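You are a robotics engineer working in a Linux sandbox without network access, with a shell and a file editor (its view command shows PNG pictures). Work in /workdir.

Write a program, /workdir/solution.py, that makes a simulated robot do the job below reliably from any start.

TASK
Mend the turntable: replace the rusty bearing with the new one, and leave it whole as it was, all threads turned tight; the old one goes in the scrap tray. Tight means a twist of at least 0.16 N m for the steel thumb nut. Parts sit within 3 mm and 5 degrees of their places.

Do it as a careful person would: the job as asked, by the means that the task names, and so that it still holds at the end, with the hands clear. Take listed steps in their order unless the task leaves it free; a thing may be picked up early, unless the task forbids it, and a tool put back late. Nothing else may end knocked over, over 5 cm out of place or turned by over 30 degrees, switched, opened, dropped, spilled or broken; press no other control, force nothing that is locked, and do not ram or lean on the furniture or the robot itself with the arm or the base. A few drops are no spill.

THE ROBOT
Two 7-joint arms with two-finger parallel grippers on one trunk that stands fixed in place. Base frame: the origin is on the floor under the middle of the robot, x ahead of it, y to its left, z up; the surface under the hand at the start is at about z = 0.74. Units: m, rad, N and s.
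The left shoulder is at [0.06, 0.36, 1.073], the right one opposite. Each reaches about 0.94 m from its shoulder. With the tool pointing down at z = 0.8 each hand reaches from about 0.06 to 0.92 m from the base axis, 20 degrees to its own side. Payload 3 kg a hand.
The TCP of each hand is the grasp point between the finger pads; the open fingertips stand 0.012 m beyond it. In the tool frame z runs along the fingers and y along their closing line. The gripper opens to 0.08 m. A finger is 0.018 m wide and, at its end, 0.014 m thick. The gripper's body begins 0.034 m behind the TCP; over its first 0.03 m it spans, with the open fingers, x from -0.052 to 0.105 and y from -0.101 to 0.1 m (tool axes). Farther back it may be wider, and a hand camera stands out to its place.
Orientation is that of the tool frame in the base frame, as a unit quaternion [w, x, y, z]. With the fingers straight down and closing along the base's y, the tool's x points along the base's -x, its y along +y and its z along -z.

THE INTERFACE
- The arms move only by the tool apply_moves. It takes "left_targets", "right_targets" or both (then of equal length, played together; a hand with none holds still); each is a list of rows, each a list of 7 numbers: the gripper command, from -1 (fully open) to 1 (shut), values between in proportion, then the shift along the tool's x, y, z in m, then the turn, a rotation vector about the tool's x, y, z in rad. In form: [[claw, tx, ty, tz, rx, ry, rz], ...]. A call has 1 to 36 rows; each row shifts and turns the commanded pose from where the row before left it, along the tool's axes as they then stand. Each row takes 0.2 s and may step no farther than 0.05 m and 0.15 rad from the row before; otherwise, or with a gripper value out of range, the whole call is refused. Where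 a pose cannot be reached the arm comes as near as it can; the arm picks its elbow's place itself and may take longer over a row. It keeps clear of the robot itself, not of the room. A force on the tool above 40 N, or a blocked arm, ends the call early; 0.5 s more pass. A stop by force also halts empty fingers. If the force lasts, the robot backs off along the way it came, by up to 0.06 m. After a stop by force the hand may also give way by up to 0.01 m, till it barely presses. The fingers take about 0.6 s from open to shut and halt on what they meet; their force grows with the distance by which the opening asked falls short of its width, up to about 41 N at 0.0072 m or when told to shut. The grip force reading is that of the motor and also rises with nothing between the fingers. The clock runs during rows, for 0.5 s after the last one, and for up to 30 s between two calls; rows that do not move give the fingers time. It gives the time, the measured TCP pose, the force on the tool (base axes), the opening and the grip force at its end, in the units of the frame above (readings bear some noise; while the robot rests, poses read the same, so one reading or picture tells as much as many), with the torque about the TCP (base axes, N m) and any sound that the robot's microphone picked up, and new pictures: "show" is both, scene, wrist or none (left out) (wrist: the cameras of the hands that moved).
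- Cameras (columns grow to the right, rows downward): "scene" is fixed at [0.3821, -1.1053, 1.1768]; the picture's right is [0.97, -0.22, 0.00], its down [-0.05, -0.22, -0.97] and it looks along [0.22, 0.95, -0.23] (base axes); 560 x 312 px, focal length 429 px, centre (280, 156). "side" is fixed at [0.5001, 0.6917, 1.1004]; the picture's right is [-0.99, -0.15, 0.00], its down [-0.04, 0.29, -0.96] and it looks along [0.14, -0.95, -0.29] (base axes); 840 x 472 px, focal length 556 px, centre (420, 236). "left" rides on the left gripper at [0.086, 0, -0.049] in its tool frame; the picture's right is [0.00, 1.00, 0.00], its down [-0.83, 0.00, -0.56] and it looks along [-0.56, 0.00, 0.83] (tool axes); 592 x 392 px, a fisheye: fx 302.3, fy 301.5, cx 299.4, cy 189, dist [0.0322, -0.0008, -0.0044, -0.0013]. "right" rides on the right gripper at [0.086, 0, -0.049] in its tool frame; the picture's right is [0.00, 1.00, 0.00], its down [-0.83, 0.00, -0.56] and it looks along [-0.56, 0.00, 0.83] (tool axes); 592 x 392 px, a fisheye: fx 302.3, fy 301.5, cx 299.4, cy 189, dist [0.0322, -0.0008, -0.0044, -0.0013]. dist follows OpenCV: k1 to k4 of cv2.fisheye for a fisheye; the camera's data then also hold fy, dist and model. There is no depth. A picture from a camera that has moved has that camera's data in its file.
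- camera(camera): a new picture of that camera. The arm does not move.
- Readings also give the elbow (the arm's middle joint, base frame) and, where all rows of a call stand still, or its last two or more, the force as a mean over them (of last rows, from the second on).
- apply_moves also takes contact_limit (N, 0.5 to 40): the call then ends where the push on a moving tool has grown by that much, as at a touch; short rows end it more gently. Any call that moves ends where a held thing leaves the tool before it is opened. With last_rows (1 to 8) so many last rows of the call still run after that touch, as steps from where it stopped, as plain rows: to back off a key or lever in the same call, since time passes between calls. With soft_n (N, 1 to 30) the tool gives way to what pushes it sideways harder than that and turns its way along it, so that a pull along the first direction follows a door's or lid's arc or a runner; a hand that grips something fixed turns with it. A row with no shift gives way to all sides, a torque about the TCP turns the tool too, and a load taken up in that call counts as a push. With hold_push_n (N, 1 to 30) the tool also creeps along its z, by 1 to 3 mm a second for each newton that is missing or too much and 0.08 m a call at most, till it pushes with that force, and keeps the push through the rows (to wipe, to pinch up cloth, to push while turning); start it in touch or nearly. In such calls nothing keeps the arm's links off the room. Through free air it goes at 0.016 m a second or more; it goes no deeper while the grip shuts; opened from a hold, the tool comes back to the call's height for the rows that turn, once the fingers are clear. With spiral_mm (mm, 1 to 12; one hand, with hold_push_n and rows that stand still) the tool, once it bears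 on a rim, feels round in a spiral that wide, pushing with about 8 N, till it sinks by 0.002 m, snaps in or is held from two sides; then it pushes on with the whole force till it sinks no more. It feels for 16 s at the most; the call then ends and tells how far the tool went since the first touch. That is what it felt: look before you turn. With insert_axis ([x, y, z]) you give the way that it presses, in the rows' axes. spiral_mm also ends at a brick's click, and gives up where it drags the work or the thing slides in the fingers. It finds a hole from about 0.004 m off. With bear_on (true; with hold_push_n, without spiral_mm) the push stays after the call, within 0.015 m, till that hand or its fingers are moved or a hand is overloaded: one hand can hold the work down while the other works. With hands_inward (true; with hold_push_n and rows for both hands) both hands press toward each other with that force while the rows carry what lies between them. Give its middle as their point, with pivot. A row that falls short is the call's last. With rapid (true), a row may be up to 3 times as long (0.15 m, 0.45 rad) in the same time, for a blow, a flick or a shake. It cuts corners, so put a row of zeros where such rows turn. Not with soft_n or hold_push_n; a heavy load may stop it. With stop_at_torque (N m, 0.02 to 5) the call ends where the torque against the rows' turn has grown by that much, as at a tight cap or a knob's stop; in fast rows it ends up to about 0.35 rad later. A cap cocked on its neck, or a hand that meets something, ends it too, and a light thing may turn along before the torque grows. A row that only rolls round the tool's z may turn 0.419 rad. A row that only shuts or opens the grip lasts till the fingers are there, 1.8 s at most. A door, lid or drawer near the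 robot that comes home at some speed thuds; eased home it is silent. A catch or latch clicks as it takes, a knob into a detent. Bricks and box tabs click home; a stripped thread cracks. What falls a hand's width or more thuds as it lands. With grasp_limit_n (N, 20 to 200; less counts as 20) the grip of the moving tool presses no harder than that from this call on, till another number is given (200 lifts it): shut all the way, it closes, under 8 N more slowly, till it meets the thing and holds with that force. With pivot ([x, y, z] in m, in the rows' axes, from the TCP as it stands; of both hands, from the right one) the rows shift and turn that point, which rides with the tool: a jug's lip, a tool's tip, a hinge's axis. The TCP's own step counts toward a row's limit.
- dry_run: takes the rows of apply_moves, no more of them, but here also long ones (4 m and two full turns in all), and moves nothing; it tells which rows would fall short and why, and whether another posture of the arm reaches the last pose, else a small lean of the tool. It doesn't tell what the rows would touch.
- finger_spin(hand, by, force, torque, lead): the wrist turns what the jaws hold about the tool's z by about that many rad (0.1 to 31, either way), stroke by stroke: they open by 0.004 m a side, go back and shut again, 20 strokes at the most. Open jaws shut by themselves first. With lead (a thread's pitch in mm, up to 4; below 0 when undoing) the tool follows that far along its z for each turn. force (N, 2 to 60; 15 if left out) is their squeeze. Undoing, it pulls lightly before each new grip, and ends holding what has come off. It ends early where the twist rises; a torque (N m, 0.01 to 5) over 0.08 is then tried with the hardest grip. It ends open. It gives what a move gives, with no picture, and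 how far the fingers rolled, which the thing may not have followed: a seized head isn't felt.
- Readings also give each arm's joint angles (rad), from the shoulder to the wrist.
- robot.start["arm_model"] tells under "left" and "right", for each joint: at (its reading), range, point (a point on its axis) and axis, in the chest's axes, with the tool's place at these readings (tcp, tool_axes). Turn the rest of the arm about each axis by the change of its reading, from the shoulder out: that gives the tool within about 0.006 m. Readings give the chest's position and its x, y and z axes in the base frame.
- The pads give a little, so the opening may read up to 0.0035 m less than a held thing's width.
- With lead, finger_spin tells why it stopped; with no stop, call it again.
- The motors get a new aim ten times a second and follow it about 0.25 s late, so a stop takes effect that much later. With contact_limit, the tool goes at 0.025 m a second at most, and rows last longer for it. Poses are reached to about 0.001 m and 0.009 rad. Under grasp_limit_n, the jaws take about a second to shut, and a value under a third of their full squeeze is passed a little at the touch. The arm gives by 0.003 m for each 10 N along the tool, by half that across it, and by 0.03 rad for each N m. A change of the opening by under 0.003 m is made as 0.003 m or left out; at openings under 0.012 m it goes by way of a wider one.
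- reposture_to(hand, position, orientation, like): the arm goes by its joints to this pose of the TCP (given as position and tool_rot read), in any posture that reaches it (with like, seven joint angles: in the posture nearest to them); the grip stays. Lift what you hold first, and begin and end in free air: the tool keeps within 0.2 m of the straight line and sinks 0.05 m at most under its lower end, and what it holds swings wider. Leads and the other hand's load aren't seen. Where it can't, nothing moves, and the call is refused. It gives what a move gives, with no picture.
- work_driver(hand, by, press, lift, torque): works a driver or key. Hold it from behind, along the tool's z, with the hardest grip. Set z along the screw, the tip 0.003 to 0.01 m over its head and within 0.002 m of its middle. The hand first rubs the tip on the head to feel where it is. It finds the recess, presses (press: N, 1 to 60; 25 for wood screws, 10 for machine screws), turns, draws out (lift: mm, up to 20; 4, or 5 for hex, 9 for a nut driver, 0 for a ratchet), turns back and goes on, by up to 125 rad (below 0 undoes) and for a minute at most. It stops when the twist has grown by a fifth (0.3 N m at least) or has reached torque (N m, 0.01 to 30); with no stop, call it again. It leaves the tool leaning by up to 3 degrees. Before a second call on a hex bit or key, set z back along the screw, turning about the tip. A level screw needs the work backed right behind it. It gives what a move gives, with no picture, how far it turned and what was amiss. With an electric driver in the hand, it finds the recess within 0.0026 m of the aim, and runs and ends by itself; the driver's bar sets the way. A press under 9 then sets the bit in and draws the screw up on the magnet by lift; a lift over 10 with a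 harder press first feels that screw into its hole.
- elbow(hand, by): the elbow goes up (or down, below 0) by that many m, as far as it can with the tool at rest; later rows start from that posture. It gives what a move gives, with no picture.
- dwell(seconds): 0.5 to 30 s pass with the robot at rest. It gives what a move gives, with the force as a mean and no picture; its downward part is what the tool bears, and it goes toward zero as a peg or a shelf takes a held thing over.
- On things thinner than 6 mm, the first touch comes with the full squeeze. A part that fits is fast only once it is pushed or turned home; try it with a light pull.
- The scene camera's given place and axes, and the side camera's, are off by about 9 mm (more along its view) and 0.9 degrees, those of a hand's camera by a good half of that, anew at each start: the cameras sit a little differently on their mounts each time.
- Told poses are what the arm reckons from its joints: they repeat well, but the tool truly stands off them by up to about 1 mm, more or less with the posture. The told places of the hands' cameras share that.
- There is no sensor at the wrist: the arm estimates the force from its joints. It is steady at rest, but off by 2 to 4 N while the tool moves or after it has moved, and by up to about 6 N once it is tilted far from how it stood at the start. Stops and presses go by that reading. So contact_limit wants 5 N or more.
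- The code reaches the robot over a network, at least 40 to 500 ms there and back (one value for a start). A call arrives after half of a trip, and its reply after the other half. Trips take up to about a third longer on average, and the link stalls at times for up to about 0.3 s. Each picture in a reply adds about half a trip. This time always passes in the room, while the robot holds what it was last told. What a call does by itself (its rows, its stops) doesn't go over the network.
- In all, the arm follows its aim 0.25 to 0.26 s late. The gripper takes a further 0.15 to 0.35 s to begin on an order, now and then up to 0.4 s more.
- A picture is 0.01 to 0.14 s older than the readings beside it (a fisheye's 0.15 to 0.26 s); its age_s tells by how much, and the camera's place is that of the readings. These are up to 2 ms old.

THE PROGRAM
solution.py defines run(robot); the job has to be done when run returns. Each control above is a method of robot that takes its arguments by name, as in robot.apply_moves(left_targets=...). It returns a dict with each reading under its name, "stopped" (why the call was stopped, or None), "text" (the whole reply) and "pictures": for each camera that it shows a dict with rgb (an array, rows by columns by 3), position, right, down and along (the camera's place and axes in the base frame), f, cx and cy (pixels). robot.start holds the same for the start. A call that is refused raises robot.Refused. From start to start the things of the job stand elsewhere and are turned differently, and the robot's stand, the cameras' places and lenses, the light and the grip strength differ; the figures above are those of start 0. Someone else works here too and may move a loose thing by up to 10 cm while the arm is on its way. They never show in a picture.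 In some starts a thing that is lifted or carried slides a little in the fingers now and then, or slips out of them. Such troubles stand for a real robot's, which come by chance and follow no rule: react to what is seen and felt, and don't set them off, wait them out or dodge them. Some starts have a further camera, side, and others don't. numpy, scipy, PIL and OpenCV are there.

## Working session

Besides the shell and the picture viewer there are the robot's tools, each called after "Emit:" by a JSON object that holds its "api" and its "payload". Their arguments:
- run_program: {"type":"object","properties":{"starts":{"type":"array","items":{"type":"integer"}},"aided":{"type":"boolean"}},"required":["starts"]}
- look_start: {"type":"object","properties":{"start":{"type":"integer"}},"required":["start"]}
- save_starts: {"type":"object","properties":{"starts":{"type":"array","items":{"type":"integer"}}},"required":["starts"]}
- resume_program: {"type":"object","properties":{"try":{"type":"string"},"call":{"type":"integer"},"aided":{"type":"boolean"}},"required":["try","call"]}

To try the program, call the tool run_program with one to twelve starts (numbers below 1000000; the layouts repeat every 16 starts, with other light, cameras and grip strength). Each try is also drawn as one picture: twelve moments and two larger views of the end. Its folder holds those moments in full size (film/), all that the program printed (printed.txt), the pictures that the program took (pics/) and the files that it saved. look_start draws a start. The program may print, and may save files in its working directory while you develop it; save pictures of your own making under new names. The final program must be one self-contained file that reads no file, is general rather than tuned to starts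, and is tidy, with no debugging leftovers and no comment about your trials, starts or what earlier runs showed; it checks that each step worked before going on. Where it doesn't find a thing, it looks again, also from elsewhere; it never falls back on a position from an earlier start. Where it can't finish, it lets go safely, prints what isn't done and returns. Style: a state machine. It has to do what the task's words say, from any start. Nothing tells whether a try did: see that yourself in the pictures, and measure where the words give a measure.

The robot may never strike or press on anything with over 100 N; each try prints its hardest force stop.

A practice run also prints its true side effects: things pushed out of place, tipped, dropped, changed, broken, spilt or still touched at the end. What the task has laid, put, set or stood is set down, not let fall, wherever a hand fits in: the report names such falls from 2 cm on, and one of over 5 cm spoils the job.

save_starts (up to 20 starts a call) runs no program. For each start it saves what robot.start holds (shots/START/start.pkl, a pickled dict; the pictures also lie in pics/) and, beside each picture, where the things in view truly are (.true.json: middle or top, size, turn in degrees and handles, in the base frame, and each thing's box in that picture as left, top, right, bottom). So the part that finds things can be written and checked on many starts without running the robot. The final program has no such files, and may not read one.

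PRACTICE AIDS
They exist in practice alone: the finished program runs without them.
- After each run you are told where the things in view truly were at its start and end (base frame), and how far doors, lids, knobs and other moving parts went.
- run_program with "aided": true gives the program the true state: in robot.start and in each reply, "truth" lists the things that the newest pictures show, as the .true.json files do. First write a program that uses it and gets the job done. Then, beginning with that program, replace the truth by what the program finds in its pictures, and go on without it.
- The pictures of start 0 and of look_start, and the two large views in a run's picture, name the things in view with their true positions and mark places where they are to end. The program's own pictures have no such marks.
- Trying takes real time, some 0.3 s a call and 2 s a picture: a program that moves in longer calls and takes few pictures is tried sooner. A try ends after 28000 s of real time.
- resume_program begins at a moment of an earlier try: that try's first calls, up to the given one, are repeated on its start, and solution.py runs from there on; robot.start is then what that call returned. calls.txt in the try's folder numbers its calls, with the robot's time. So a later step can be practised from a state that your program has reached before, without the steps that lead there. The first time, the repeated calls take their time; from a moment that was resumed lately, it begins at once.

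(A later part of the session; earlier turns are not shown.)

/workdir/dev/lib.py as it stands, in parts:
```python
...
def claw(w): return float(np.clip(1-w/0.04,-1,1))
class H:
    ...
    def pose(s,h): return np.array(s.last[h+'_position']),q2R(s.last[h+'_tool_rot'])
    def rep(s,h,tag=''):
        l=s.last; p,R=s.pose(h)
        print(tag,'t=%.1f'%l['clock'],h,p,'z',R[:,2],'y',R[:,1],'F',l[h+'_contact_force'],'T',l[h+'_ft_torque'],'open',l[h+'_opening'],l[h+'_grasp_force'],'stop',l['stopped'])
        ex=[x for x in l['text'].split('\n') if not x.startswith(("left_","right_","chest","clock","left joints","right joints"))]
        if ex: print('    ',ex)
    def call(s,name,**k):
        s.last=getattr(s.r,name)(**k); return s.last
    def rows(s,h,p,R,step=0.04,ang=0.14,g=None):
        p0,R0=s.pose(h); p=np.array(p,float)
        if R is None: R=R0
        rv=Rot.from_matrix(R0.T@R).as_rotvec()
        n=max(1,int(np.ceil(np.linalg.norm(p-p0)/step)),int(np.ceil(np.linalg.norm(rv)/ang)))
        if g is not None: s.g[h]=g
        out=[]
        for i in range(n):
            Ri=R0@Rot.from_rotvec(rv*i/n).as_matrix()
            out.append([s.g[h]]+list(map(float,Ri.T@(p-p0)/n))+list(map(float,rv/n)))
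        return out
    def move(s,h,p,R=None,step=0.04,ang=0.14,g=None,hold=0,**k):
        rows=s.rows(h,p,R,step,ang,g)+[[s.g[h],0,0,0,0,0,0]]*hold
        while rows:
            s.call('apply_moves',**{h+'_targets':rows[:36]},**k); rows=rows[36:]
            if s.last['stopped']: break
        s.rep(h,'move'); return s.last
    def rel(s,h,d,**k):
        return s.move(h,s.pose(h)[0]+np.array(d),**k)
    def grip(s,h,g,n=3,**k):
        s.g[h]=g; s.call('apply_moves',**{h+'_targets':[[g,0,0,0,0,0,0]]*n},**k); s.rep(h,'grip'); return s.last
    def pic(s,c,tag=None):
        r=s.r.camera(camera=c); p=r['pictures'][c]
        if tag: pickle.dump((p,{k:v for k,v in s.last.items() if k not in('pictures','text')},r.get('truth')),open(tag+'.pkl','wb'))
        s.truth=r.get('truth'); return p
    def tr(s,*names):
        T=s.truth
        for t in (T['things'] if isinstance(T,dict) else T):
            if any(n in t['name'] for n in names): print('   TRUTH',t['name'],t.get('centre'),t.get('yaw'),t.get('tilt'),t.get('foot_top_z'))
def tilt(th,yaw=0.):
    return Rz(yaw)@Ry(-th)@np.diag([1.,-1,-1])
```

View /workdir/v/a.png

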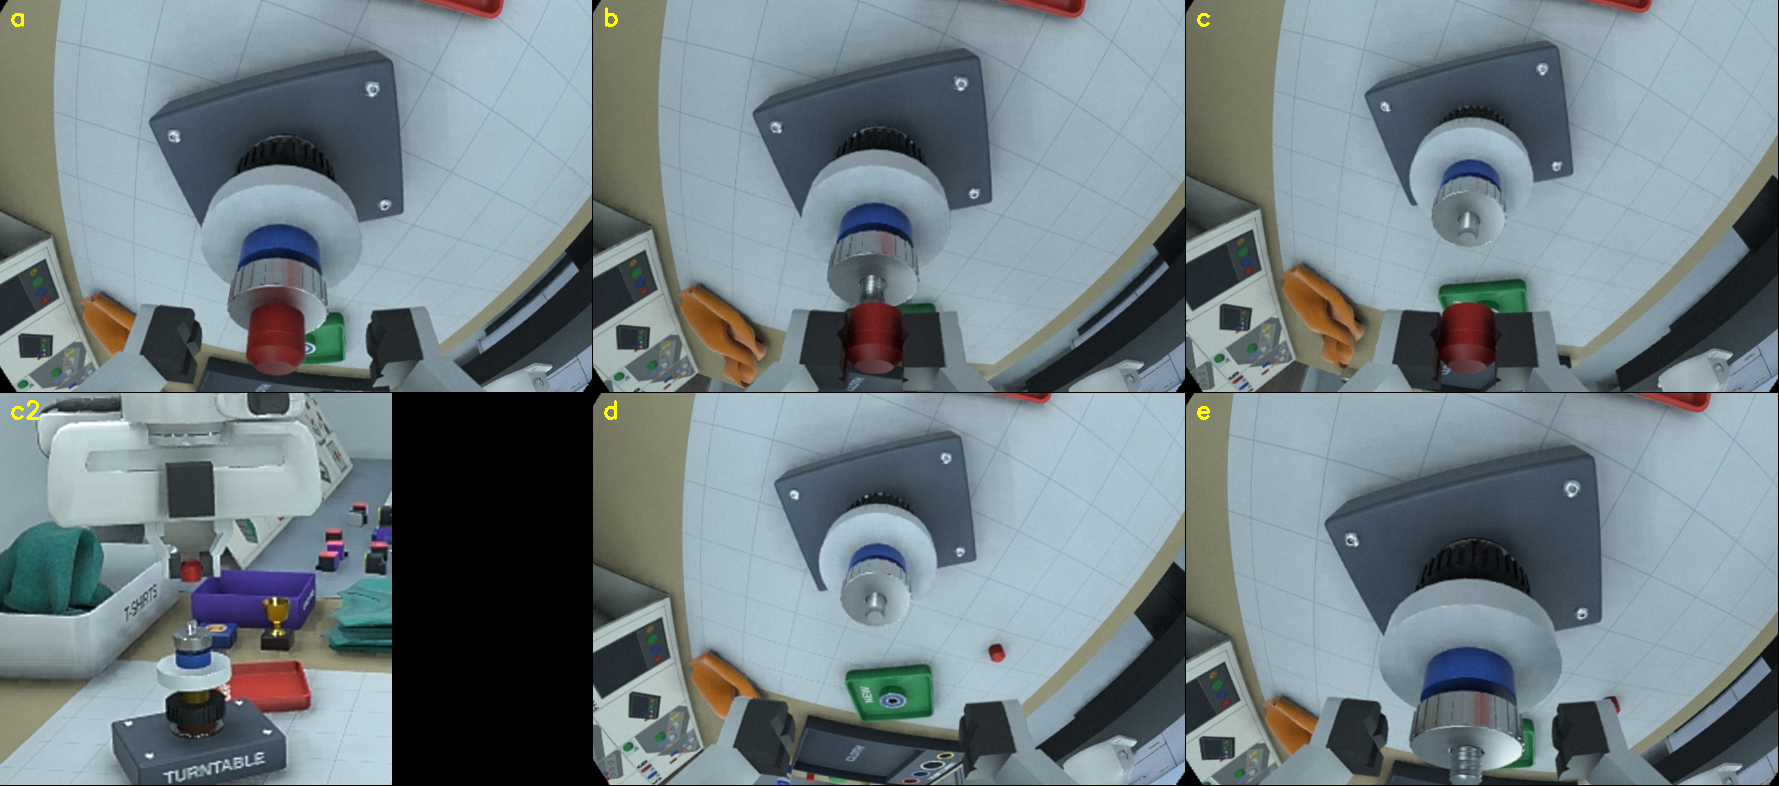

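```bash
cd /workdir; cat > dev/e4.py <<'E'
def run(robot):
    s=H(robot); h='left'
    T=np.array([0.719,-0.003,0.]); U=np.array([0,0,1.])
    s.grip(h,1,n=1,grasp_limit_n=200)
    s.grip(h,1,n=3)
    for i in range(4):
        s.call('apply_moves',left_targets=[[1,0,0,0,0,0,-0.05]]*(1 if i<3 else 6)+[[1,0,0,0,0,0,0]]*3); s.rep(h)
        s.pic(h); s.tr('base','nut','collar')
    for i in range(6):
        s.call('finger_spin',hand=h,by=-6.28,force=20,lead=-1.5); s.rep(h)
        s.pic(h,'a%d'%i); s.tr('base','nut','collar')
E
cat dev/lib.py dev/e4.py > solution.py
```

```text
(no output)
```

Emit:
{"api": "resume_program", "payload": {"try": "004_start0", "call": 24, "aided": true}}

```text
start 0: the program ran to its end; ended at 284 s after 22 calls; force stops 0; side effects: none; picture: runs/005_start0/film.png
truly, at the start (base frame, m): turntable base middle [0.719, -0.003, 0.802], turned -146.0 degrees; new bearing middle [0.629, 0.206, 0.75], turned -61.0 degrees; black index disc middle [0.719, -0.003, 0.791], turned -146.0 degrees; brass sleeve middle [0.719, -0.003, 0.807], turned -146.0 degrees; white platter middle [0.719, -0.003, 0.822], turned -146.0 degrees; blue collar middle [0.719, -0.003, 0.833], turned -146.0 degrees; steel thumb nut middle [0.719, -0.003, 0.847], turned -146.0 degrees; red dust cap middle [0.719, -0.003, 0.863], turned -146.0 degrees; rusty bearing middle [0.719, -0.003, 0.778], turned -146.0 degrees; turn scrap top [0.705, -0.151, 0.744], turned -73.0 degrees; folded teal t-shirt middle [0.555, -0.364, 0.771], turned -89.0 degrees; folded teal t-shirt middle [0.565, -0.36, 0.75], turned -91.0 degrees; trophy middle [0.715, -0.29, 0.766], turned -90.0 degrees; gift box middle [0.765, -0.4, 0.76], turned -90.0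 degrees; medal middle [0.785, -0.29, 0.749], turned -86.0 degrees; scrap tray middle [0.705, -0.151, 0.748], turned -73.0 degrees
truly, at the end (base frame, m): turntable base middle [0.72, -0.003, 0.802], turned -145.0 degrees; new bearing middle [0.629, 0.206, 0.75], turned -61.0 degrees; black index disc middle [0.72, -0.003, 0.791], turned -145.0 degrees; brass sleeve middle [0.72, -0.003, 0.807], turned -145.0 degrees; white platter middle [0.72, -0.003, 0.822], turned -145.0 degrees; blue collar middle [0.72, -0.003, 0.833], turned -145.0 degrees; steel thumb nut middle [0.72, -0.003, 0.854], turned -150.0 degrees; red dust cap middle [0.551, 0.101, 0.748], turned -144.0 degrees; rusty bearing middle [0.72, -0.003, 0.778], turned -145.0 degrees; turn scrap top [0.705, -0.151, 0.744], turned -73.0 degrees; scrap tray middle [0.705, -0.151, 0.748], turned -73.0 degrees; folded teal t-shirt middle [0.555, -0.364, 0.771], turned -89.0 degrees; spares tray middle [0.629, 0.206, 0.748], turned -61.0 degrees; folded teal t-shirt middle [0.565, -0.36, 0.75], turned -91.0 degrees; trophy middle [0.715, -0.29, 0.766], turned -90.0 degrees; medal middle [0.785, -0.29, 0.749], turned -86.0 degrees
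0 0 [0.84, 0.854]
 t=94.9 left [ 0.7202 -0.0023  0.8571] z [ 0.0028  0.0006 -1.    ] y [0.9008 0.4342 0.0028] F [-0.3, 2.0, -0.4] T [-0.14, -0.07, 0.0] open 0.0437 0.0 stop None
     ['fingers rolled: -6.283', 'strokes: 5']
   TRUTH turntable base [0.72, -0.003, 0.802] -145.0 0 [0.74, 0.863]
   TRUTH blue collar [0.72, -0.003, 0.833] -145.0 0 [0.828, 0.839]
   TRUTH steel thumb nut [0.72, -0.003, 0.848] -152.0 0 [0.841, 0.855]
 t=132.7 left [ 0.72   -0.0017  0.8593] z [ 0.0123 -0.003  -0.9999] y [0.9027 0.4302 0.0098] F [-0.2, 1.3, 0.7] T [-0.15, 0.05, -0.22] open 0.0447 0.1 stop None
     ['fingers rolled: -6.283', 'strokes: 4']
   TRUTH turntable base [0.72, -0.003, 0.802] -145.0 0 [0.74, 0.863]
   TRUTH blue collar [0.72, -0.003, 0.833] -145.0 0 [0.828, 0.839]
   TRUTH steel thumb nut [0.72, -0.003, 0.849] -152.0 0 [0.842, 0.856]
 t=170.2 left [ 0.7201 -0.0021  0.861 ] z [ 0.0195 -0.0028 -0.9998] y [0.9026 0.4302 0.0164] F [0.5, 0.4, 0.4] T [-0.19, -0.15, -0.26] open 0.0447 0.2 stop None
     ['fingers rolled: -6.283', 'strokes: 4']
   TRUTH turntable base [0.72, -0.003, 0.802] -145.0 0 [0.74, 0.863]
   TRUTH blue collar [0.72, -0.003, 0.833] -145.0 0 [0.828, 0.839]
   TRUTH steel thumb nut [0.72, -0.003, 0.85] -152.0 0 [0.843, 0.857]
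 t=207.5 left [ 0.72   -0.0016  0.8623] z [ 0.0195 -0.0028 -0.9998] y [0.8995 0.4367 0.0163] F [0.7, 0.8, 0.6] T [-0.13, -0.02, -0.13] open 0.0447 0.0 stop None
     ['fingers rolled: -6.283', 'strokes: 4']
   TRUTH turntable base [0.72, -0.003, 0.802] -145.0 0 [0.74, 0.863]
   TRUTH blue collar [0.72, -0.003, 0.833] -145.0 0 [0.828, 0.839]
   TRUTH steel thumb nut [0.72, -0.003, 0.852] -151.0 0 [0.845, 0.859]
 t=244.9 left [ 0.7198 -0.0019  0.8643] z [ 0.0267 -0.0025 -0.9996] y [0.8966 0.4422 0.0229] F [0.0, -0.7, -0.3] T [0.22, -0.13, -0.24] open 0.0447 0.0 stop None
     ['fingers rolled: -6.283', 'strokes: 4']
   TRUTH turntable base [0.72, -0.003, 0.802] -145.0 0 [0.74, 0.863]
   TRUTH blue collar [0.72, -0.003, 0.833] -145.0 0 [0.828, 0.839]
   TRUTH steel thumb nut [0.72, -0.003, 0.853] -151.0 0 [0.846, 0.86]
 t=283.8 left [ 0.7193 -0.0011  0.8657] z [ 0.0291 -0.0063 -0.9996] y [0.8978 0.4398 0.0233] F [1.4, -0.3, 1.3] T [-0.08, 0.11, -0.33] open 0.0447 0.0 stop None
     ['fingers rolled: -6.283', 'strokes: 4']
   TRUTH turntable base [0.72, -0.003, 0.802] -145.0 0 [0.74, 0.863]
   TRUTH blue collar [0.72, -0.003, 0.833] -145.0 0 [0.828, 0.839]
   TRUTH steel thumb nut [0.72, -0.003, 0.854] -150.0 0 [0.847, 0.861]
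```

```bash
cd /workdir; ls runs; cat runs/005*/printed.txt | cut -c1-400
```

```text
002_start0
003_start0
004_start0
005_start0
grip t=33.4 left [ 0.7198 -0.0021  0.8548] z [ 0.0061 -0.0017 -1.    ] y [-0.933  -0.3599 -0.005 ] F [3.5, 0.7, 1.1] T [-0.24, 0.21, -0.29] open 0.0277 40.9 stop None
grip t=34.6 left [ 0.7198 -0.0021  0.8548] z [ 0.0061 -0.0017 -1.    ] y [-0.933  -0.3599 -0.005 ] F [3.5, 0.8, 1.1] T [-0.22, 0.18, -0.28] open 0.0277 40.9 stop None
 t=36.0 left [ 0.7198 -0.0021  0.8549] z [ 0.005  -0.0033 -1.    ] y [-0.9187 -0.3948 -0.0033] F [1.8, 0.4, -0.8] T [-0.11, 0.23, -0.42] open 0.0277 40.8 stop None
   TRUTH turntable base [0.719, -0.003, 0.802] -146.0 0 [0.74, 0.863]
   TRUTH blue collar [0.719, -0.003, 0.833] -146.0 0 [0.828, 0.839]
   TRUTH steel thumb nut [0.719, -0.003, 0.847] -144.0 0 [0.84, 0.854]
 t=37.5 left [ 0.7199 -0.0019  0.8551] z [ 0.002  -0.0083 -1.    ] y [-0.8937 -0.4486  0.002 ] F [2.0, -1.0, 1.3] T [-0.08, 0.18, -0.41] open 0.0277 40.8 stop None
   TRUTH turntable base [0.72, -0.003, 0.802] -145.0 0 [0.74, 0.863]
   TRUTH blue collar [0.72, -0.003, 0.833] -145.0 0 [0.828, 0.839]
   TRUTH steel thumb nut [0.72, -0.003, 0.847] -141.0 0 [0.84, 0.854]
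 t=38.9 left [ 0.7198 -0.002   0.8551] z [ 0.003  -0.0066 -1.    ] y [-0.8937 -0.4487  0.0003] F [2.2, 0.4, 1.3] T [0.0, 0.11, -0.32] open 0.0277 40.9 stop None
   TRUTH turntable base [0.72, -0.003, 0.802] -145.0 0 [0.74, 0.863]
   TRUTH blue collar [0.72, -0.003, 0.833] -145.0 0 [0.828, 0.839]
   TRUTH steel thumb nut [0.72, -0.003, 0.847] -141.0 0 [0.84, 0.854]
 t=41.4 left [ 0.7198 -0.002   0.8551] z [ 0.0041 -0.0049 -1.    ] y [-0.8937 -0.4487 -0.0014] F [2.3, 0.6, 1.3] T [0.0, 0.14, -0.36] open 0.0277 41.1 stop None
   TRUTH turntable base [0.72, -0.003, 0.802] -145.0 0 [0.74, 0.863]
   TRUTH blue collar [0.72, -0.003, 0.833] -145.0 0 [0.828, 0.839]
   TRUTH steel thumb nut [0.72, -0.003, 0.847] -141.0 0 [0.84, 0.854]
 t=94.9 left [ 0.7202 -0.0023  0.8571] z [ 0.0028  0.0006 -1.    ] y [0.9008 0.4342 0.0028] F [-0.3, 2.0, -0.4] T [-0.14, -0.07, 0.0] open 0.0437 0.0 stop None
     ['fingers rolled: -6.283', 'strokes: 5']
   TRUTH turntable base [0.72, -0.003, 0.802] -145.0 0 [0.74, 0.863]
   TRUTH blue collar [0.72, -0.003, 0.833] -145.0 0 [0.828, 0.839]
   TRUTH steel thumb nut [0.72, -0.003, 0.848] -152.0 0 [0.841, 0.855]
 t=132.7 left [ 0.72   -0.0017  0.8593] z [ 0.0123 -0.003  -0.9999] y [0.9027 0.4302 0.0098] F [-0.2, 1.3, 0.7] T [-0.15, 0.05, -0.22] open 0.0447 0.1 stop None
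     ['fingers rolled: -6.283', 'strokes: 4']
   TRUTH turntable base [0.72, -0.003, 0.802] -145.0 0 [0.74, 0.863]
   TRUTH blue collar [0.72, -0.003, 0.833] -145.0 0 [0.828, 0.839]
   TRUTH steel thumb nut [0.72, -0.003, 0.849] -152.0 0 [0.842, 0.856]
 t=170.2 left [ 0.7201 -0.0021  0.861 ] z [ 0.0195 -0.0028 -0.9998] y [0.9026 0.4302 0.0164] F [0.5, 0.4, 0.4] T [-0.19, -0.15, -0.26] open 0.0447 0.2 stop None
     ['fingers rolled: -6.283', 'strokes: 4']
   TRUTH turntable base [0.72, -0.003, 0.802] -145.0 0 [0.74, 0.863]
   TRUTH blue collar [0.72, -0.003, 0.833] -145.0 0 [0.828, 0.839]
   TRUTH steel thumb nut [0.72, -0.003, 0.85] -152.0 0 [0.843, 0.857]
 t=207.5 left [ 0.72   -0.0016  0.8623] z [ 0.0195 -0.0028 -0.9998] y [0.8995 0.4367 0.0163] F [0.7, 0.8, 0.6] T [-0.13, -0.02, -0.13] open 0.0447 0.0 stop None
     ['fingers rolled: -6.283', 'strokes: 4']
   TRUTH turntable base [0.72, -0.003, 0.802] -145.0 0 [0.74, 0.863]
   TRUTH blue collar [0.72, -0.003, 0.833] -145.0 0 [0.828, 0.839]
   TRUTH steel thumb nut [0.72, -0.003, 0.852] -151.0 0 [0.845, 0.859]
 t=244.9 left [ 0.7198 -0.0019  0.8643] z [ 0.0267 -0.0025 -0.9996] y [0.8966 0.4422 0.0229] F [0.0, -0.7, -0.3] T [0.22, -0.13, -0.24] open 0.0447 0.0 stop None
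     ['fingers rolled: -6.283', 'strokes: 4']
   TRUTH turntable base [0.72, -0.003, 0.802] -145.0 0 [0.74, 0.863]
   TRUTH blue collar [0.72, -0.003, 0.833] -145.0 0 [0.828, 0.839]
   TRUTH steel thumb nut [0.72, -0.003, 0.853] -151.0 0 [0.846, 0.86]
 t=283.8 left [ 0.7193 -0.0011  0.8657] z [ 0.0291 -0.0063 -0.9996] y [0.8978 0.4398 0.0233] F [1.4, -0.3, 1.3] T [-0.08, 0.11, -0.33] open 0.0447 0.0 stop None
     ['fingers rolled: -6.283', 'strokes: 4']
   TRUTH turntable base [0.72, -0.003, 0.802] -145.0 0 [0.74, 0.863]
   TRUTH blue collar [0.72, -0.003, 0.833] -145.0 0 [0.828, 0.839]
   TRUTH steel thumb nut [0.72, -0.003, 0.854] -150.0 0 [0.847, 0.861]
```

```bash
cd /workdir; cat > dev/e5.py <<'E'
def run(robot):
    s=H(robot); h='left'
    T=np.array([0.719,-0.003,0.]); U=np.array([0,0,1.])
    q7=lambda: s.last[h+'_joint angles'][6]
    def roll(g,a,dz=0,step=0.41):
        n=int(np.ceil(abs(a)/step)); return [[g,0,0,dz/n,0,0,a/n]]*n
    op=claw(0.040)
    print(q7())
    s.call('apply_moves',left_targets=roll(op,q7()+3.45),grasp_limit_n=200); s.rep(h); print(q7())
    A=5.3; dz=-A/2/np.pi*0.00125
    for i in range(24):
        try:
            s.call('apply_moves',left_targets=[[1,0,0,0,0,0,0]]+roll(1,-A,dz)); 
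        except robot.Refused as e:
            print('refused',e); s.call('apply_moves',left_targets=[[1,0,0,0,0,0,0]]+roll(1,-A,dz),rapid=True)
        s.rep(h,'turned'); print(q7())
        s.pic(h,'a%d'%i); s.tr('base','nut')
        t=[t for t in s.truth if 'nut' in t['name']]
        if t and t[0]['foot_top_z'][0]>0.8615: break
        s.call('apply_moves',left_targets=[[op,0,0,0,0,0,0]]+roll(op,A)); s.rep(h,'back')
E
cat dev/lib.py dev/e5.py > solution.py
```

```text
(no output)
```

Emit:
{"api": "resume_program", "payload": {"try": "004_start0", "call": 24, "aided": true}}

```text
start 0: the program ran to its end; ended at 217 s after 73 calls; force stops 1, the hardest at 40 N; side effects: none; picture: runs/006_start0/film.png
truly, at the start (base frame, m): turntable base middle [0.719, -0.003, 0.802], turned -146.0 degrees; new bearing middle [0.629, 0.206, 0.75], turned -61.0 degrees; black index disc middle [0.719, -0.003, 0.791], turned -146.0 degrees; brass sleeve middle [0.719, -0.003, 0.807], turned -146.0 degrees; white platter middle [0.719, -0.003, 0.822], turned -146.0 degrees; blue collar middle [0.719, -0.003, 0.833], turned -146.0 degrees; steel thumb nut middle [0.719, -0.003, 0.847], turned -146.0 degrees; red dust cap middle [0.719, -0.003, 0.863], turned -146.0 degrees; rusty bearing middle [0.719, -0.003, 0.778], turned -146.0 degrees; turn scrap top [0.705, -0.151, 0.744], turned -73.0 degrees; folded teal t-shirt middle [0.555, -0.364, 0.771], turned -89.0 degrees; folded teal t-shirt middle [0.565, -0.36, 0.75], turned -91.0 degrees; trophy middle [0.715, -0.29, 0.766], turned -90.0 degrees; gift box middle [0.765, -0.4, 0.76], turned -90.0 degrees; medal middle [0.785, -0.29, 0.749], turned -86.0 degrees; scrap tray middle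 [0.705, -0.151, 0.748], turned -73.0 degrees
truly, at the end (base frame, m): turntable base middle [0.719, -0.003, 0.802], turned -146.0 degrees; new bearing middle [0.629, 0.206, 0.75], turned -61.0 degrees; black index disc middle [0.72, -0.002, 0.791], turned -146.0 degrees; brass sleeve middle [0.72, -0.003, 0.807], turned -145.0 degrees; white platter middle [0.72, -0.003, 0.822], turned -146.0 degrees; blue collar middle [0.72, -0.003, 0.833], turned -146.0 degrees; steel thumb nut middle [0.719, -0.003, 0.854], turned 106.0 degrees; red dust cap middle [0.551, 0.101, 0.748], turned -144.0 degrees; rusty bearing middle [0.72, -0.002, 0.778], turned -146.0 degrees; turn scrap top [0.705, -0.151, 0.744], turned -73.0 degrees; scrap tray middle [0.705, -0.151, 0.748], turned -73.0 degrees; folded teal t-shirt middle [0.555, -0.364, 0.771], turned -89.0 degrees; spares tray middle [0.629, 0.206, 0.748], turned -61.0 degrees; folded teal t-shirt middle [0.565, -0.36, 0.75], turned -91.0 degrees; trophy middle [0.715, -0.29, 0.766], turned -90.0 degrees; medal middle [0.785, -0.29, 0.749], turned -86.0 degrees
1]
back t=185.5 left [ 0.7187 -0.0053  0.8824] z [ 0.0085  0.0004 -1.    ] y [-0.9957 -0.0918 -0.0085] F [-0.6, 1.1, -1.8] T [-0.26, -0.11, -0.19] open 0.04 0.0 stop None
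     ['stops so far: 1, the hardest at 40 N']
turned t=189.3 left [ 0.7188 -0.0043  0.8835] z [ 0.0096 -0.0029 -1.    ] y [-0.6377  0.7702 -0.0084] F [0.9, 0.6, 1.0] T [0.1, 0.01, -0.14] open 0.0 31.9 stop None
     ['stops so far: 1, the hardest at 40 N']
1.616
   TRUTH turntable base [0.719, -0.003, 0.802] -146.0 0 [0.74, 0.863]
   TRUTH steel thumb nut [0.719, -0.003, 0.854] 106.0 0 [0.847, 0.861]
back t=193.4 left [ 0.7184 -0.0047  0.8837] z [ 0.0074 -0.0067 -1.    ] y [-0.996  -0.089  -0.0067] F [1.7, 1.1, 0.3] T [-0.15, 0.3, -0.09] open 0.04 0.0 stop None
     ['stops so far: 1, the hardest at 40 N']
turned t=197.1 left [ 0.7191 -0.0045  0.8859] z [ 0.0133 -0.0015 -0.9999] y [-0.6411  0.7674 -0.0097] F [1.1, 1.6, 2.6] T [-0.32, 0.19, -0.17] open 0.0 31.6 stop None
     ['stops so far: 1, the hardest at 40 N']
1.621
   TRUTH turntable base [0.719, -0.003, 0.802] -146.0 0 [0.74, 0.863]
   TRUTH steel thumb nut [0.719, -0.003, 0.854] 106.0 0 [0.847, 0.861]
back t=201.2 left [ 0.7186 -0.004   0.8851] z [ 0.0073 -0.0039 -1.    ] y [-0.996  -0.089  -0.0069] F [0.9, 0.6, 1.5] T [-0.16, -0.25, -0.15] open 0.04 0.0 stop None
     ['stops so far: 1, the hardest at 40 N']
turned t=205.1 left [ 0.7181 -0.0045  0.8862] z [ 0.0133 -0.0016 -0.9999] y [-0.6377  0.7702 -0.0097] F [-0.5, 0.6, -1.3] T [-0.13, 0.21, -0.06] open 0.0 31.9 stop None
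     ['stops so far: 1, the hardest at 40 N']
1.621
   TRUTH turntable base [0.719, -0.003, 0.802] -146.0 0 [0.74, 0.863]
   TRUTH steel thumb nut [0.719, -0.003, 0.854] 106.0 0 [0.847, 0.861]
back t=209.0 left [ 0.7184 -0.0053  0.8865] z [ 0.0071 -0.0011 -1.    ] y [-0.9959 -0.0905 -0.007 ] F [1.0, 0.1, 2.2] T [0.01, 0.06, 0.01] open 0.04 0.0 stop None
     ['stops so far: 1, the hardest at 40 N']
turned t=212.9 left [ 0.7186 -0.0045  0.8878] z [ 0.007  -0.0017 -1.    ] y [-0.6411  0.7674 -0.0058] F [0.1, 0.5, 1.3] T [-0.09, -0.05, -0.18] open 0.0 31.8 stop None
     ['stops so far: 1, the hardest at 40 N']
1.621
   TRUTH turntable base [0.719, -0.003, 0.802] -146.0 0 [0.74, 0.863]
   TRUTH steel thumb nut [0.719, -0.003, 0.854] 106.0 0 [0.847, 0.861]
back t=216.8 left [ 0.7185 -0.0044  0.8878] z [ 0.0085  0.0004 -1.    ] y [-0.996  -0.089  -0.0085] F [0.8, 0.4, 0.1] T [-0.05, 0.24, -0.06] open 0.04 0.1 stop None
     ['stops so far: 1, the hardest at 40 N']
```

```bash
cd /workdir; cat runs/006*/printed.txt | grep -v -e ^back -e '^[0-9.-]*$' | cut -c1-170 | sed 's/   TRUTH//'
```

```text
 t=34.9 left [ 0.7196 -0.0027  0.8548] z [ 0.0102 -0.0002 -0.9999] y [-0.4219 -0.9066 -0.0041] F [0.6, 2.1, 0.8] T [-0.08, 0.1, -0.15] open 0.0399 0.0 stop None
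turned t=38.7 left [ 0.7198 -0.0024  0.8564] z [ 0.0059 -0.0024 -1.    ] y [-0.987  -0.1607 -0.0054] F [0.8, -0.3, 0.4] T [0.11, 0.03, -0.07] open 0.0277 40.9 stop None
 turntable base [0.719, -0.003, 0.802] -146.0 0 [0.74, 0.863]
 steel thumb nut [0.719, -0.003, 0.848] 144.0 0 [0.841, 0.855]
turned t=46.4 left [ 0.7198 -0.002   0.8577] z [ 0.0043 -0.0011 -1.    ] y [-0.9865 -0.1634 -0.0041] F [2.0, 3.6, 0.4] T [-0.03, 0.2, -0.12] open 0.0277 40.9 stop None
 turntable base [0.719, -0.003, 0.802] -146.0 0 [0.74, 0.863]
 steel thumb nut [0.719, -0.003, 0.849] 86.0 0 [0.842, 0.856]
turned t=54.2 left [ 0.72   -0.0022  0.8589] z [ 0.0072 -0.0008 -1.    ] y [-0.9872 -0.1594 -0.0069] F [1.9, 2.1, 1.4] T [-0.2, 0.07, -0.25] open 0.0277 41.1 stop None
 turntable base [0.719, -0.003, 0.802] -146.0 0 [0.74, 0.863]
 steel thumb nut [0.719, -0.003, 0.85] 26.0 0 [0.843, 0.857]
turned t=61.6 left [ 0.7198 -0.0024  0.8605] z [ 0.0031 -0.0026 -1.    ] y [-0.9863 -0.1649 -0.0026] F [0.7, -0.8, 0.2] T [-0.08, 0.2, -0.16] open 0.0277 40.6 stop None
 turntable base [0.719, -0.003, 0.802] -146.0 0 [0.74, 0.863]
 steel thumb nut [0.719, -0.003, 0.851] -34.0 0 [0.844, 0.858]
turned t=69.3 left [ 0.7199 -0.0026  0.8611] z [ 0.0046 -0.0039 -1.    ] y [-0.9861 -0.1662 -0.0039] F [-0.6, 1.7, 0.5] T [-0.15, -0.04, -0.04] open 0.0277 41.0 stop None
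 turntable base [0.719, -0.003, 0.802] -146.0 0 [0.74, 0.863]
 steel thumb nut [0.719, -0.003, 0.852] -94.0 0 [0.845, 0.859]
turned t=77.0 left [ 0.7197 -0.002   0.8631] z [ 0.0059 -0.0024 -1.    ] y [-0.9867 -0.1622 -0.0054] F [1.1, 2.2, -0.1] T [-0.2, 0.03, 0.02] open 0.0277 40.7 stop None
 turntable base [0.719, -0.003, 0.802] -146.0 0 [0.74, 0.863]
 steel thumb nut [0.719, -0.003, 0.853] -154.0 0 [0.846, 0.86]
turned t=84.6 left [ 0.7199 -0.002   0.8646] z [ 0.0059 -0.0024 -1.    ] y [-0.9867 -0.1622 -0.0054] F [0.6, -1.3, 3.0] T [0.05, 0.09, -0.01] open 0.0277 41.1 stop None
 turntable base [0.719, -0.003, 0.802] -146.0 0 [0.74, 0.863]
 steel thumb nut [0.719, -0.003, 0.854] 146.0 0 [0.847, 0.861]
turned t=92.1 left [ 0.7198 -0.0021  0.8651] z [ 0.0072 -0.0008 -1.    ] y [-0.9853 -0.1705 -0.0069] F [0.2, 2.2, -0.1] T [0.2, -0.22, -0.14] open 0.0277 40.7 stop None
 turntable base [0.719, -0.003, 0.802] -146.0 0 [0.74, 0.863]
 steel thumb nut [0.719, -0.003, 0.855] 87.0 1 [0.847, 0.862]
turned t=99.7 left [ 0.7194 -0.0025  0.8661] z [ 0.0076 -0.0065 -0.9999] y [-0.9872 -0.1594 -0.0065] F [0.0, 0.5, 1.3] T [-0.11, -0.04, -0.08] open 0.0279 41.3 stop None
 turntable base [0.719, -0.003, 0.802] -146.0 0 [0.74, 0.863]
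 steel thumb nut [0.719, -0.003, 0.855] 30.0 0 [0.848, 0.862]
turned t=107.3 left [ 0.7195 -0.0027  0.8674] z [ 0.0061 -0.0052 -1.    ] y [-0.9865 -0.1634 -0.0052] F [-0.3, -0.4, 4.5] T [0.05, 0.15, -0.21] open 0.0281 41.3 stop None
 turntable base [0.719, -0.003, 0.802] -146.0 0 [0.74, 0.863]
 steel thumb nut [0.719, -0.003, 0.854] -26.0 0 [0.847, 0.861]
turned t=114.9 left [ 0.7196 -0.0025  0.8686] z [ 0.0089 -0.005  -0.9999] y [-0.987  -0.1607 -0.008 ] F [3.7, 2.4, 0.4] T [-0.19, 0.33, 0.12] open 0.028 40.4 stop None
 turntable base [0.719, -0.003, 0.802] -146.0 0 [0.74, 0.863]
 steel thumb nut [0.719, -0.003, 0.855] -82.0 0 [0.847, 0.862]
turned t=122.7 left [ 0.7194 -0.0024  0.8697] z [ 0.0087 -0.0021 -1.    ] y [-0.9867 -0.1622 -0.0082] F [0.8, 1.3, 0.8] T [-0.18, 0.01, -0.26] open 0.028 40.7 stop None
 turntable base [0.719, -0.003, 0.802] -146.0 0 [0.74, 0.863]
 steel thumb nut [0.719, -0.003, 0.854] -138.0 1 [0.847, 0.862]
turned t=130.2 left [ 0.7196 -0.0023  0.8715] z [ 0.0072 -0.0008 -1.    ] y [-0.9874 -0.1579 -0.0069] F [1.0, 1.2, 0.5] T [-0.12, -0.03, -0.18] open 0.0276 41.2 stop None
 turntable base [0.719, -0.003, 0.802] -146.0 0 [0.74, 0.863]
 steel thumb nut [0.719, -0.003, 0.855] 167.0 0 [0.848, 0.862]
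turned t=138.1 left [ 0.7194 -0.0024  0.8729] z [ 0.0046 -0.0039 -1.    ] y [-0.9868 -0.1622 -0.0039] F [0.4, 1.1, 2.8] T [-0.09, -0.06, -0.12] open 0.0273 41.2 stop None
 turntable base [0.719, -0.003, 0.802] -146.0 0 [0.74, 0.863]
 steel thumb nut [0.719, -0.003, 0.854] 114.0 1 [0.847, 0.861]
turned t=143.1 left [ 0.7184 -0.0052  0.8758] z [ 0.0074 -0.0037 -1.    ] y [-0.4145 -0.9101  0.0003] F [-0.2, 2.1, 1.2] T [-0.22, 0.1, -0.08] open 0.0 29.9 stop stopped 
     ['stops so far: 1, the hardest at 40 N', 'stopped in row 1 (left hand): the force on the tool passed its limit at 40 N (the readings are from after the stop); the co
 turntable base [0.719, -0.003, 0.802] -146.0 0 [0.74, 0.863]
 steel thumb nut [0.719, -0.003, 0.854] 106.0 0 [0.847, 0.861]
     ['left hand out of reach, approached as far as the arm can: row 4 (row 4: joint 7 at its end (1 is at the shoulder); short by 0.0 m and 0.175 rad)', 'stops so far: 1
turned t=150.2 left [ 0.7195 -0.0051  0.8773] z [ 0.0077 -0.0036 -1.    ] y [-0.6397  0.7686 -0.0077] F [0.5, 0.2, 1.0] T [-0.01, 0.01, -0.2] open 0.0 31.8 stop None
     ['stops so far: 1, the hardest at 40 N']
 turntable base [0.719, -0.003, 0.802] -146.0 0 [0.74, 0.863]
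 steel thumb nut [0.719, -0.003, 0.854] 106.0 0 [0.847, 0.861]
     ['stops so far: 1, the hardest at 40 N']
turned t=158.4 left [ 0.7192 -0.005   0.8785] z [ 0.0126  0.0003 -0.9999] y [-0.6377  0.7703 -0.0078] F [0.9, 0.7, 0.3] T [-0.08, 0.18, -0.13] open 0.0 31.7 stop None
     ['stops so far: 1, the hardest at 40 N']
 turntable base [0.719, -0.003, 0.802] -146.0 0 [0.74, 0.863]
 steel thumb nut [0.719, -0.003, 0.854] 106.0 0 [0.847, 0.861]
     ['stops so far: 1, the hardest at 40 N']
turned t=166.1 left [ 0.7182 -0.0048  0.8799] z [ 0.0133 -0.0016 -0.9999] y [-0.6362  0.7714 -0.0097] F [0.2, 0.8, 1.6] T [-0.12, -0.05, -0.3] open 0.0 32.2 stop None
     ['stops so far: 1, the hardest at 40 N']
 turntable base [0.719, -0.003, 0.802] -146.0 0 [0.74, 0.863]
 steel thumb nut [0.719, -0.003, 0.854] 106.0 0 [0.847, 0.861]
     ['stops so far: 1, the hardest at 40 N']
turned t=174.0 left [ 0.7186 -0.0046  0.881 ] z [ 0.012   0.0022 -0.9999] y [-0.6363  0.7715 -0.0059] F [1.6, -0.3, 0.3] T [-0.08, 0.08, -0.29] open 0.0 31.3 stop None
     ['stops so far: 1, the hardest at 40 N']
 turntable base [0.719, -0.003, 0.802] -146.0 0 [0.74, 0.863]
 steel thumb nut [0.719, -0.003, 0.854] 106.0 0 [0.847, 0.861]
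     ['stops so far: 1, the hardest at 40 N']
turned t=181.7 left [ 0.7194 -0.0048  0.8831] z [ 0.0082  0.0008 -1.    ] y [-0.6411  0.7674 -0.0046] F [0.5, 0.2, 0.6] T [-0.12, 0.08, -0.15] open 0.0 31.7 stop None
     ['stops so far: 1, the hardest at 40 N']
 turntable base [0.719, -0.003, 0.802] -146.0 0 [0.74, 0.863]
 steel thumb nut [0.719, -0.003, 0.854] 106.0 0 [0.847, 0.861]
     ['stops so far: 1, the hardest at 40 N']
turned t=189.3 left [ 0.7188 -0.0043  0.8835] z [ 0.0096 -0.0029 -1.    ] y [-0.6377  0.7702 -0.0084] F [0.9, 0.6, 1.0] T [0.1, 0.01, -0.14] open 0.0 31.9 stop None
     ['stops so far: 1, the hardest at 40 N']
 turntable base [0.719, -0.003, 0.802] -146.0 0 [0.74, 0.863]
 steel thumb nut [0.719, -0.003, 0.854] 106.0 0 [0.847, 0.861]
     ['stops so far: 1, the hardest at 40 N']
turned t=197.1 left [ 0.7191 -0.0045  0.8859] z [ 0.0133 -0.0015 -0.9999] y [-0.6411  0.7674 -0.0097] F [1.1, 1.6, 2.6] T [-0.32, 0.19, -0.17] open 0.0 31.6 stop None
     ['stops so far: 1, the hardest at 40 N']
 turntable base [0.719, -0.003, 0.802] -146.0 0 [0.74, 0.863]
 steel thumb nut [0.719, -0.003, 0.854] 106.0 0 [0.847, 0.861]
     ['stops so far: 1, the hardest at 40 N']
turned t=205.1 left [ 0.7181 -0.0045  0.8862] z [ 0.0133 -0.0016 -0.9999] y [-0.6377  0.7702 -0.0097] F [-0.5, 0.6, -1.3] T [-0.13, 0.21, -0.06] open 0.0 31.9 stop None
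     ['stops so far: 1, the hardest at 40 N']
 turntable base [0.719, -0.003, 0.802] -146.0 0 [0.74, 0.863]
 steel thumb nut [0.719, -0.003, 0.854] 106.0 0 [0.847, 0.861]
     ['stops so far: 1, the hardest at 40 N']
turned t=212.9 left [ 0.7186 -0.0045  0.8878] z [ 0.007  -0.0017 -1.    ] y [-0.6411  0.7674 -0.0058] F [0.1, 0.5, 1.3] T [-0.09, -0.05, -0.18] open 0.0 31.8 stop None
     ['stops so far: 1, the hardest at 40 N']
 turntable base [0.719, -0.003, 0.802] -146.0 0 [0.74, 0.863]
 steel thumb nut [0.719, -0.003, 0.854] 106.0 0 [0.847, 0.861]
     ['stops so far: 1, the hardest at 40 N']
```

```bash
cd /workdir; grep -n -E ' (92|84|99)\.[0-9] s' runs/006*/calls.txt; python3 - <<'E'
import re
s=open('dev/lib.py').read()
s=s.replace("""        print(tag,'t=%.1f'%l['clock'],h,p,'z',R[:,2],'y',R[:,1],'F',l[h+'_contact_force'],'T',l[h+'_ft_torque'],'open',l[h+'_opening'],l[h+'_grasp_force'],'stop',l['stopped'])""",
"""        print(tag,'t=%.1f'%l['clock'],p,'F',l[h+'_contact_force'],'Tz',l[h+'_ft_torque'][2],'o',l[h+'_opening'],l[h+'_grasp_force'],'q',np.round(l[h+'_joint angles'][4:],2))""")
s=s.replace("""if ex: print('    ',ex)""","""ex=[x[:200] for x in ex if not x.startswith('stops so')]
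        if ex: print('    ',ex)""")
s=s.replace("""s.n=0
""","""s.n=0; s.cmd={h:s.pose(h) for h in('left','right')}
""")
s=s.replace("p0,R0=s.pose(h); p=np","p0,R0=s.cmd[h]; p=np")
s=s.replace("        return out\n","        s.cmd[h]=(p,R)\n        return out\n")
s=s.replace("if s.last['stopped']: break","if s.last['stopped']: s.cmd[h]=s.pose(h); break")
s=s.replace("s.pose(h)[0]+np.array(d)","s.cmd[h][0]+np.array(d)")
s=s.replace("s.rep(h,'move'); return","(s.last['stopped'] or hold or 'reach' in s.last['text'] or 'heard' in s.last['text']) and s.rep(h,'move'); return")
open('dev/lib.py','w').write(s)
E
cat > dev/e6.py <<'E'
def run(robot):
    s=H(robot); h='left'; s.g[h]=1
    T=np.array([0.7195,-0.0027,0.]); U=np.array([0,0,1.])
    s.rel(h,[0,0,0.003],hold=3)
    s.rel(h,[0,0,0.03],step=0.005,hold=3)
    s.pic(h,'nut'); s.tr('nut','base')
    Rv=tilt(0,-2.0)
    s.move(h,[0.55,0.02,0.90],Rv)
    s.move(h,[0.55,0.02,0.765],Rv)
    s.move(h,[0.55,0.02,0.750],Rv,step=0.002,contact_limit=5)
    s.grip(h,claw(0.05),n=1)
    s.rel(h,[0,0,0.17])
    s.pic(h); s.tr('nut')
    s.move(h,[0.6,0.05,0.95],tilt(0,-np.pi-0.7))
    s.move(h,[0.6,0.05,0.95],tilt(0,-np.pi-2.0))
    R=tilt(np.radians(45),-0.9)
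    s.move(h,T+U*0.92,R,g=-1,hold=1)
    s.pic(h,'top')
    for name,foot,d,park in [('collar',0.828,0.028,[0.60,0.06]),('platter',0.816,0.058,[0.60,-0.10]),('sleeve',0.798,0.022,[0.53,-0.06]),('index',0.784,0.048,[0.51,-0.16]),('rusty',0.772,0.032,[0.705,-0.151])]:
        s.move(h,T+U*0.89,R,g=claw(min(0.08,d+0.02)))
        s.pic(h,name+'0')
        s.move(h,T+U*(foot+0.0165),R,step=0.005,contact_limit=6,hold=2)
        s.pic(h,name+'1'); s.pic('side',name+'s')
        s.grip(h,1,n=1,grasp_limit_n=25)
        s.move(h,T+U*0.89,R,step=0.005,contact_limit=8,hold=2)
        s.pic(h,name+'2'); s.tr(name,'base')
        P=np.array(park+[0])
        s.move(h,P+U*0.89)
        s.move(h,P+U*0.768)
        s.move(h,P+U*0.75,step=0.002,contact_limit=5)
        s.grip(h,claw(min(0.08,d+0.02)),n=1)
        s.pic(h,name+'3'); s.tr(name)
        s.move(h,P+U*0.89)
    s.move(h,T+U*0.89,R)
    s.pic(h,'bare'); s.pic('side','bares')
E
cat dev/lib.py dev/e6.py > solution.py
```

```text
44:44 84.6 s apply_moves
45:45 84.7 s camera
47:47 92.1 s apply_moves
48:48 92.2 s camera
50:50 99.7 s apply_moves
51:51 99.7 s camera
```

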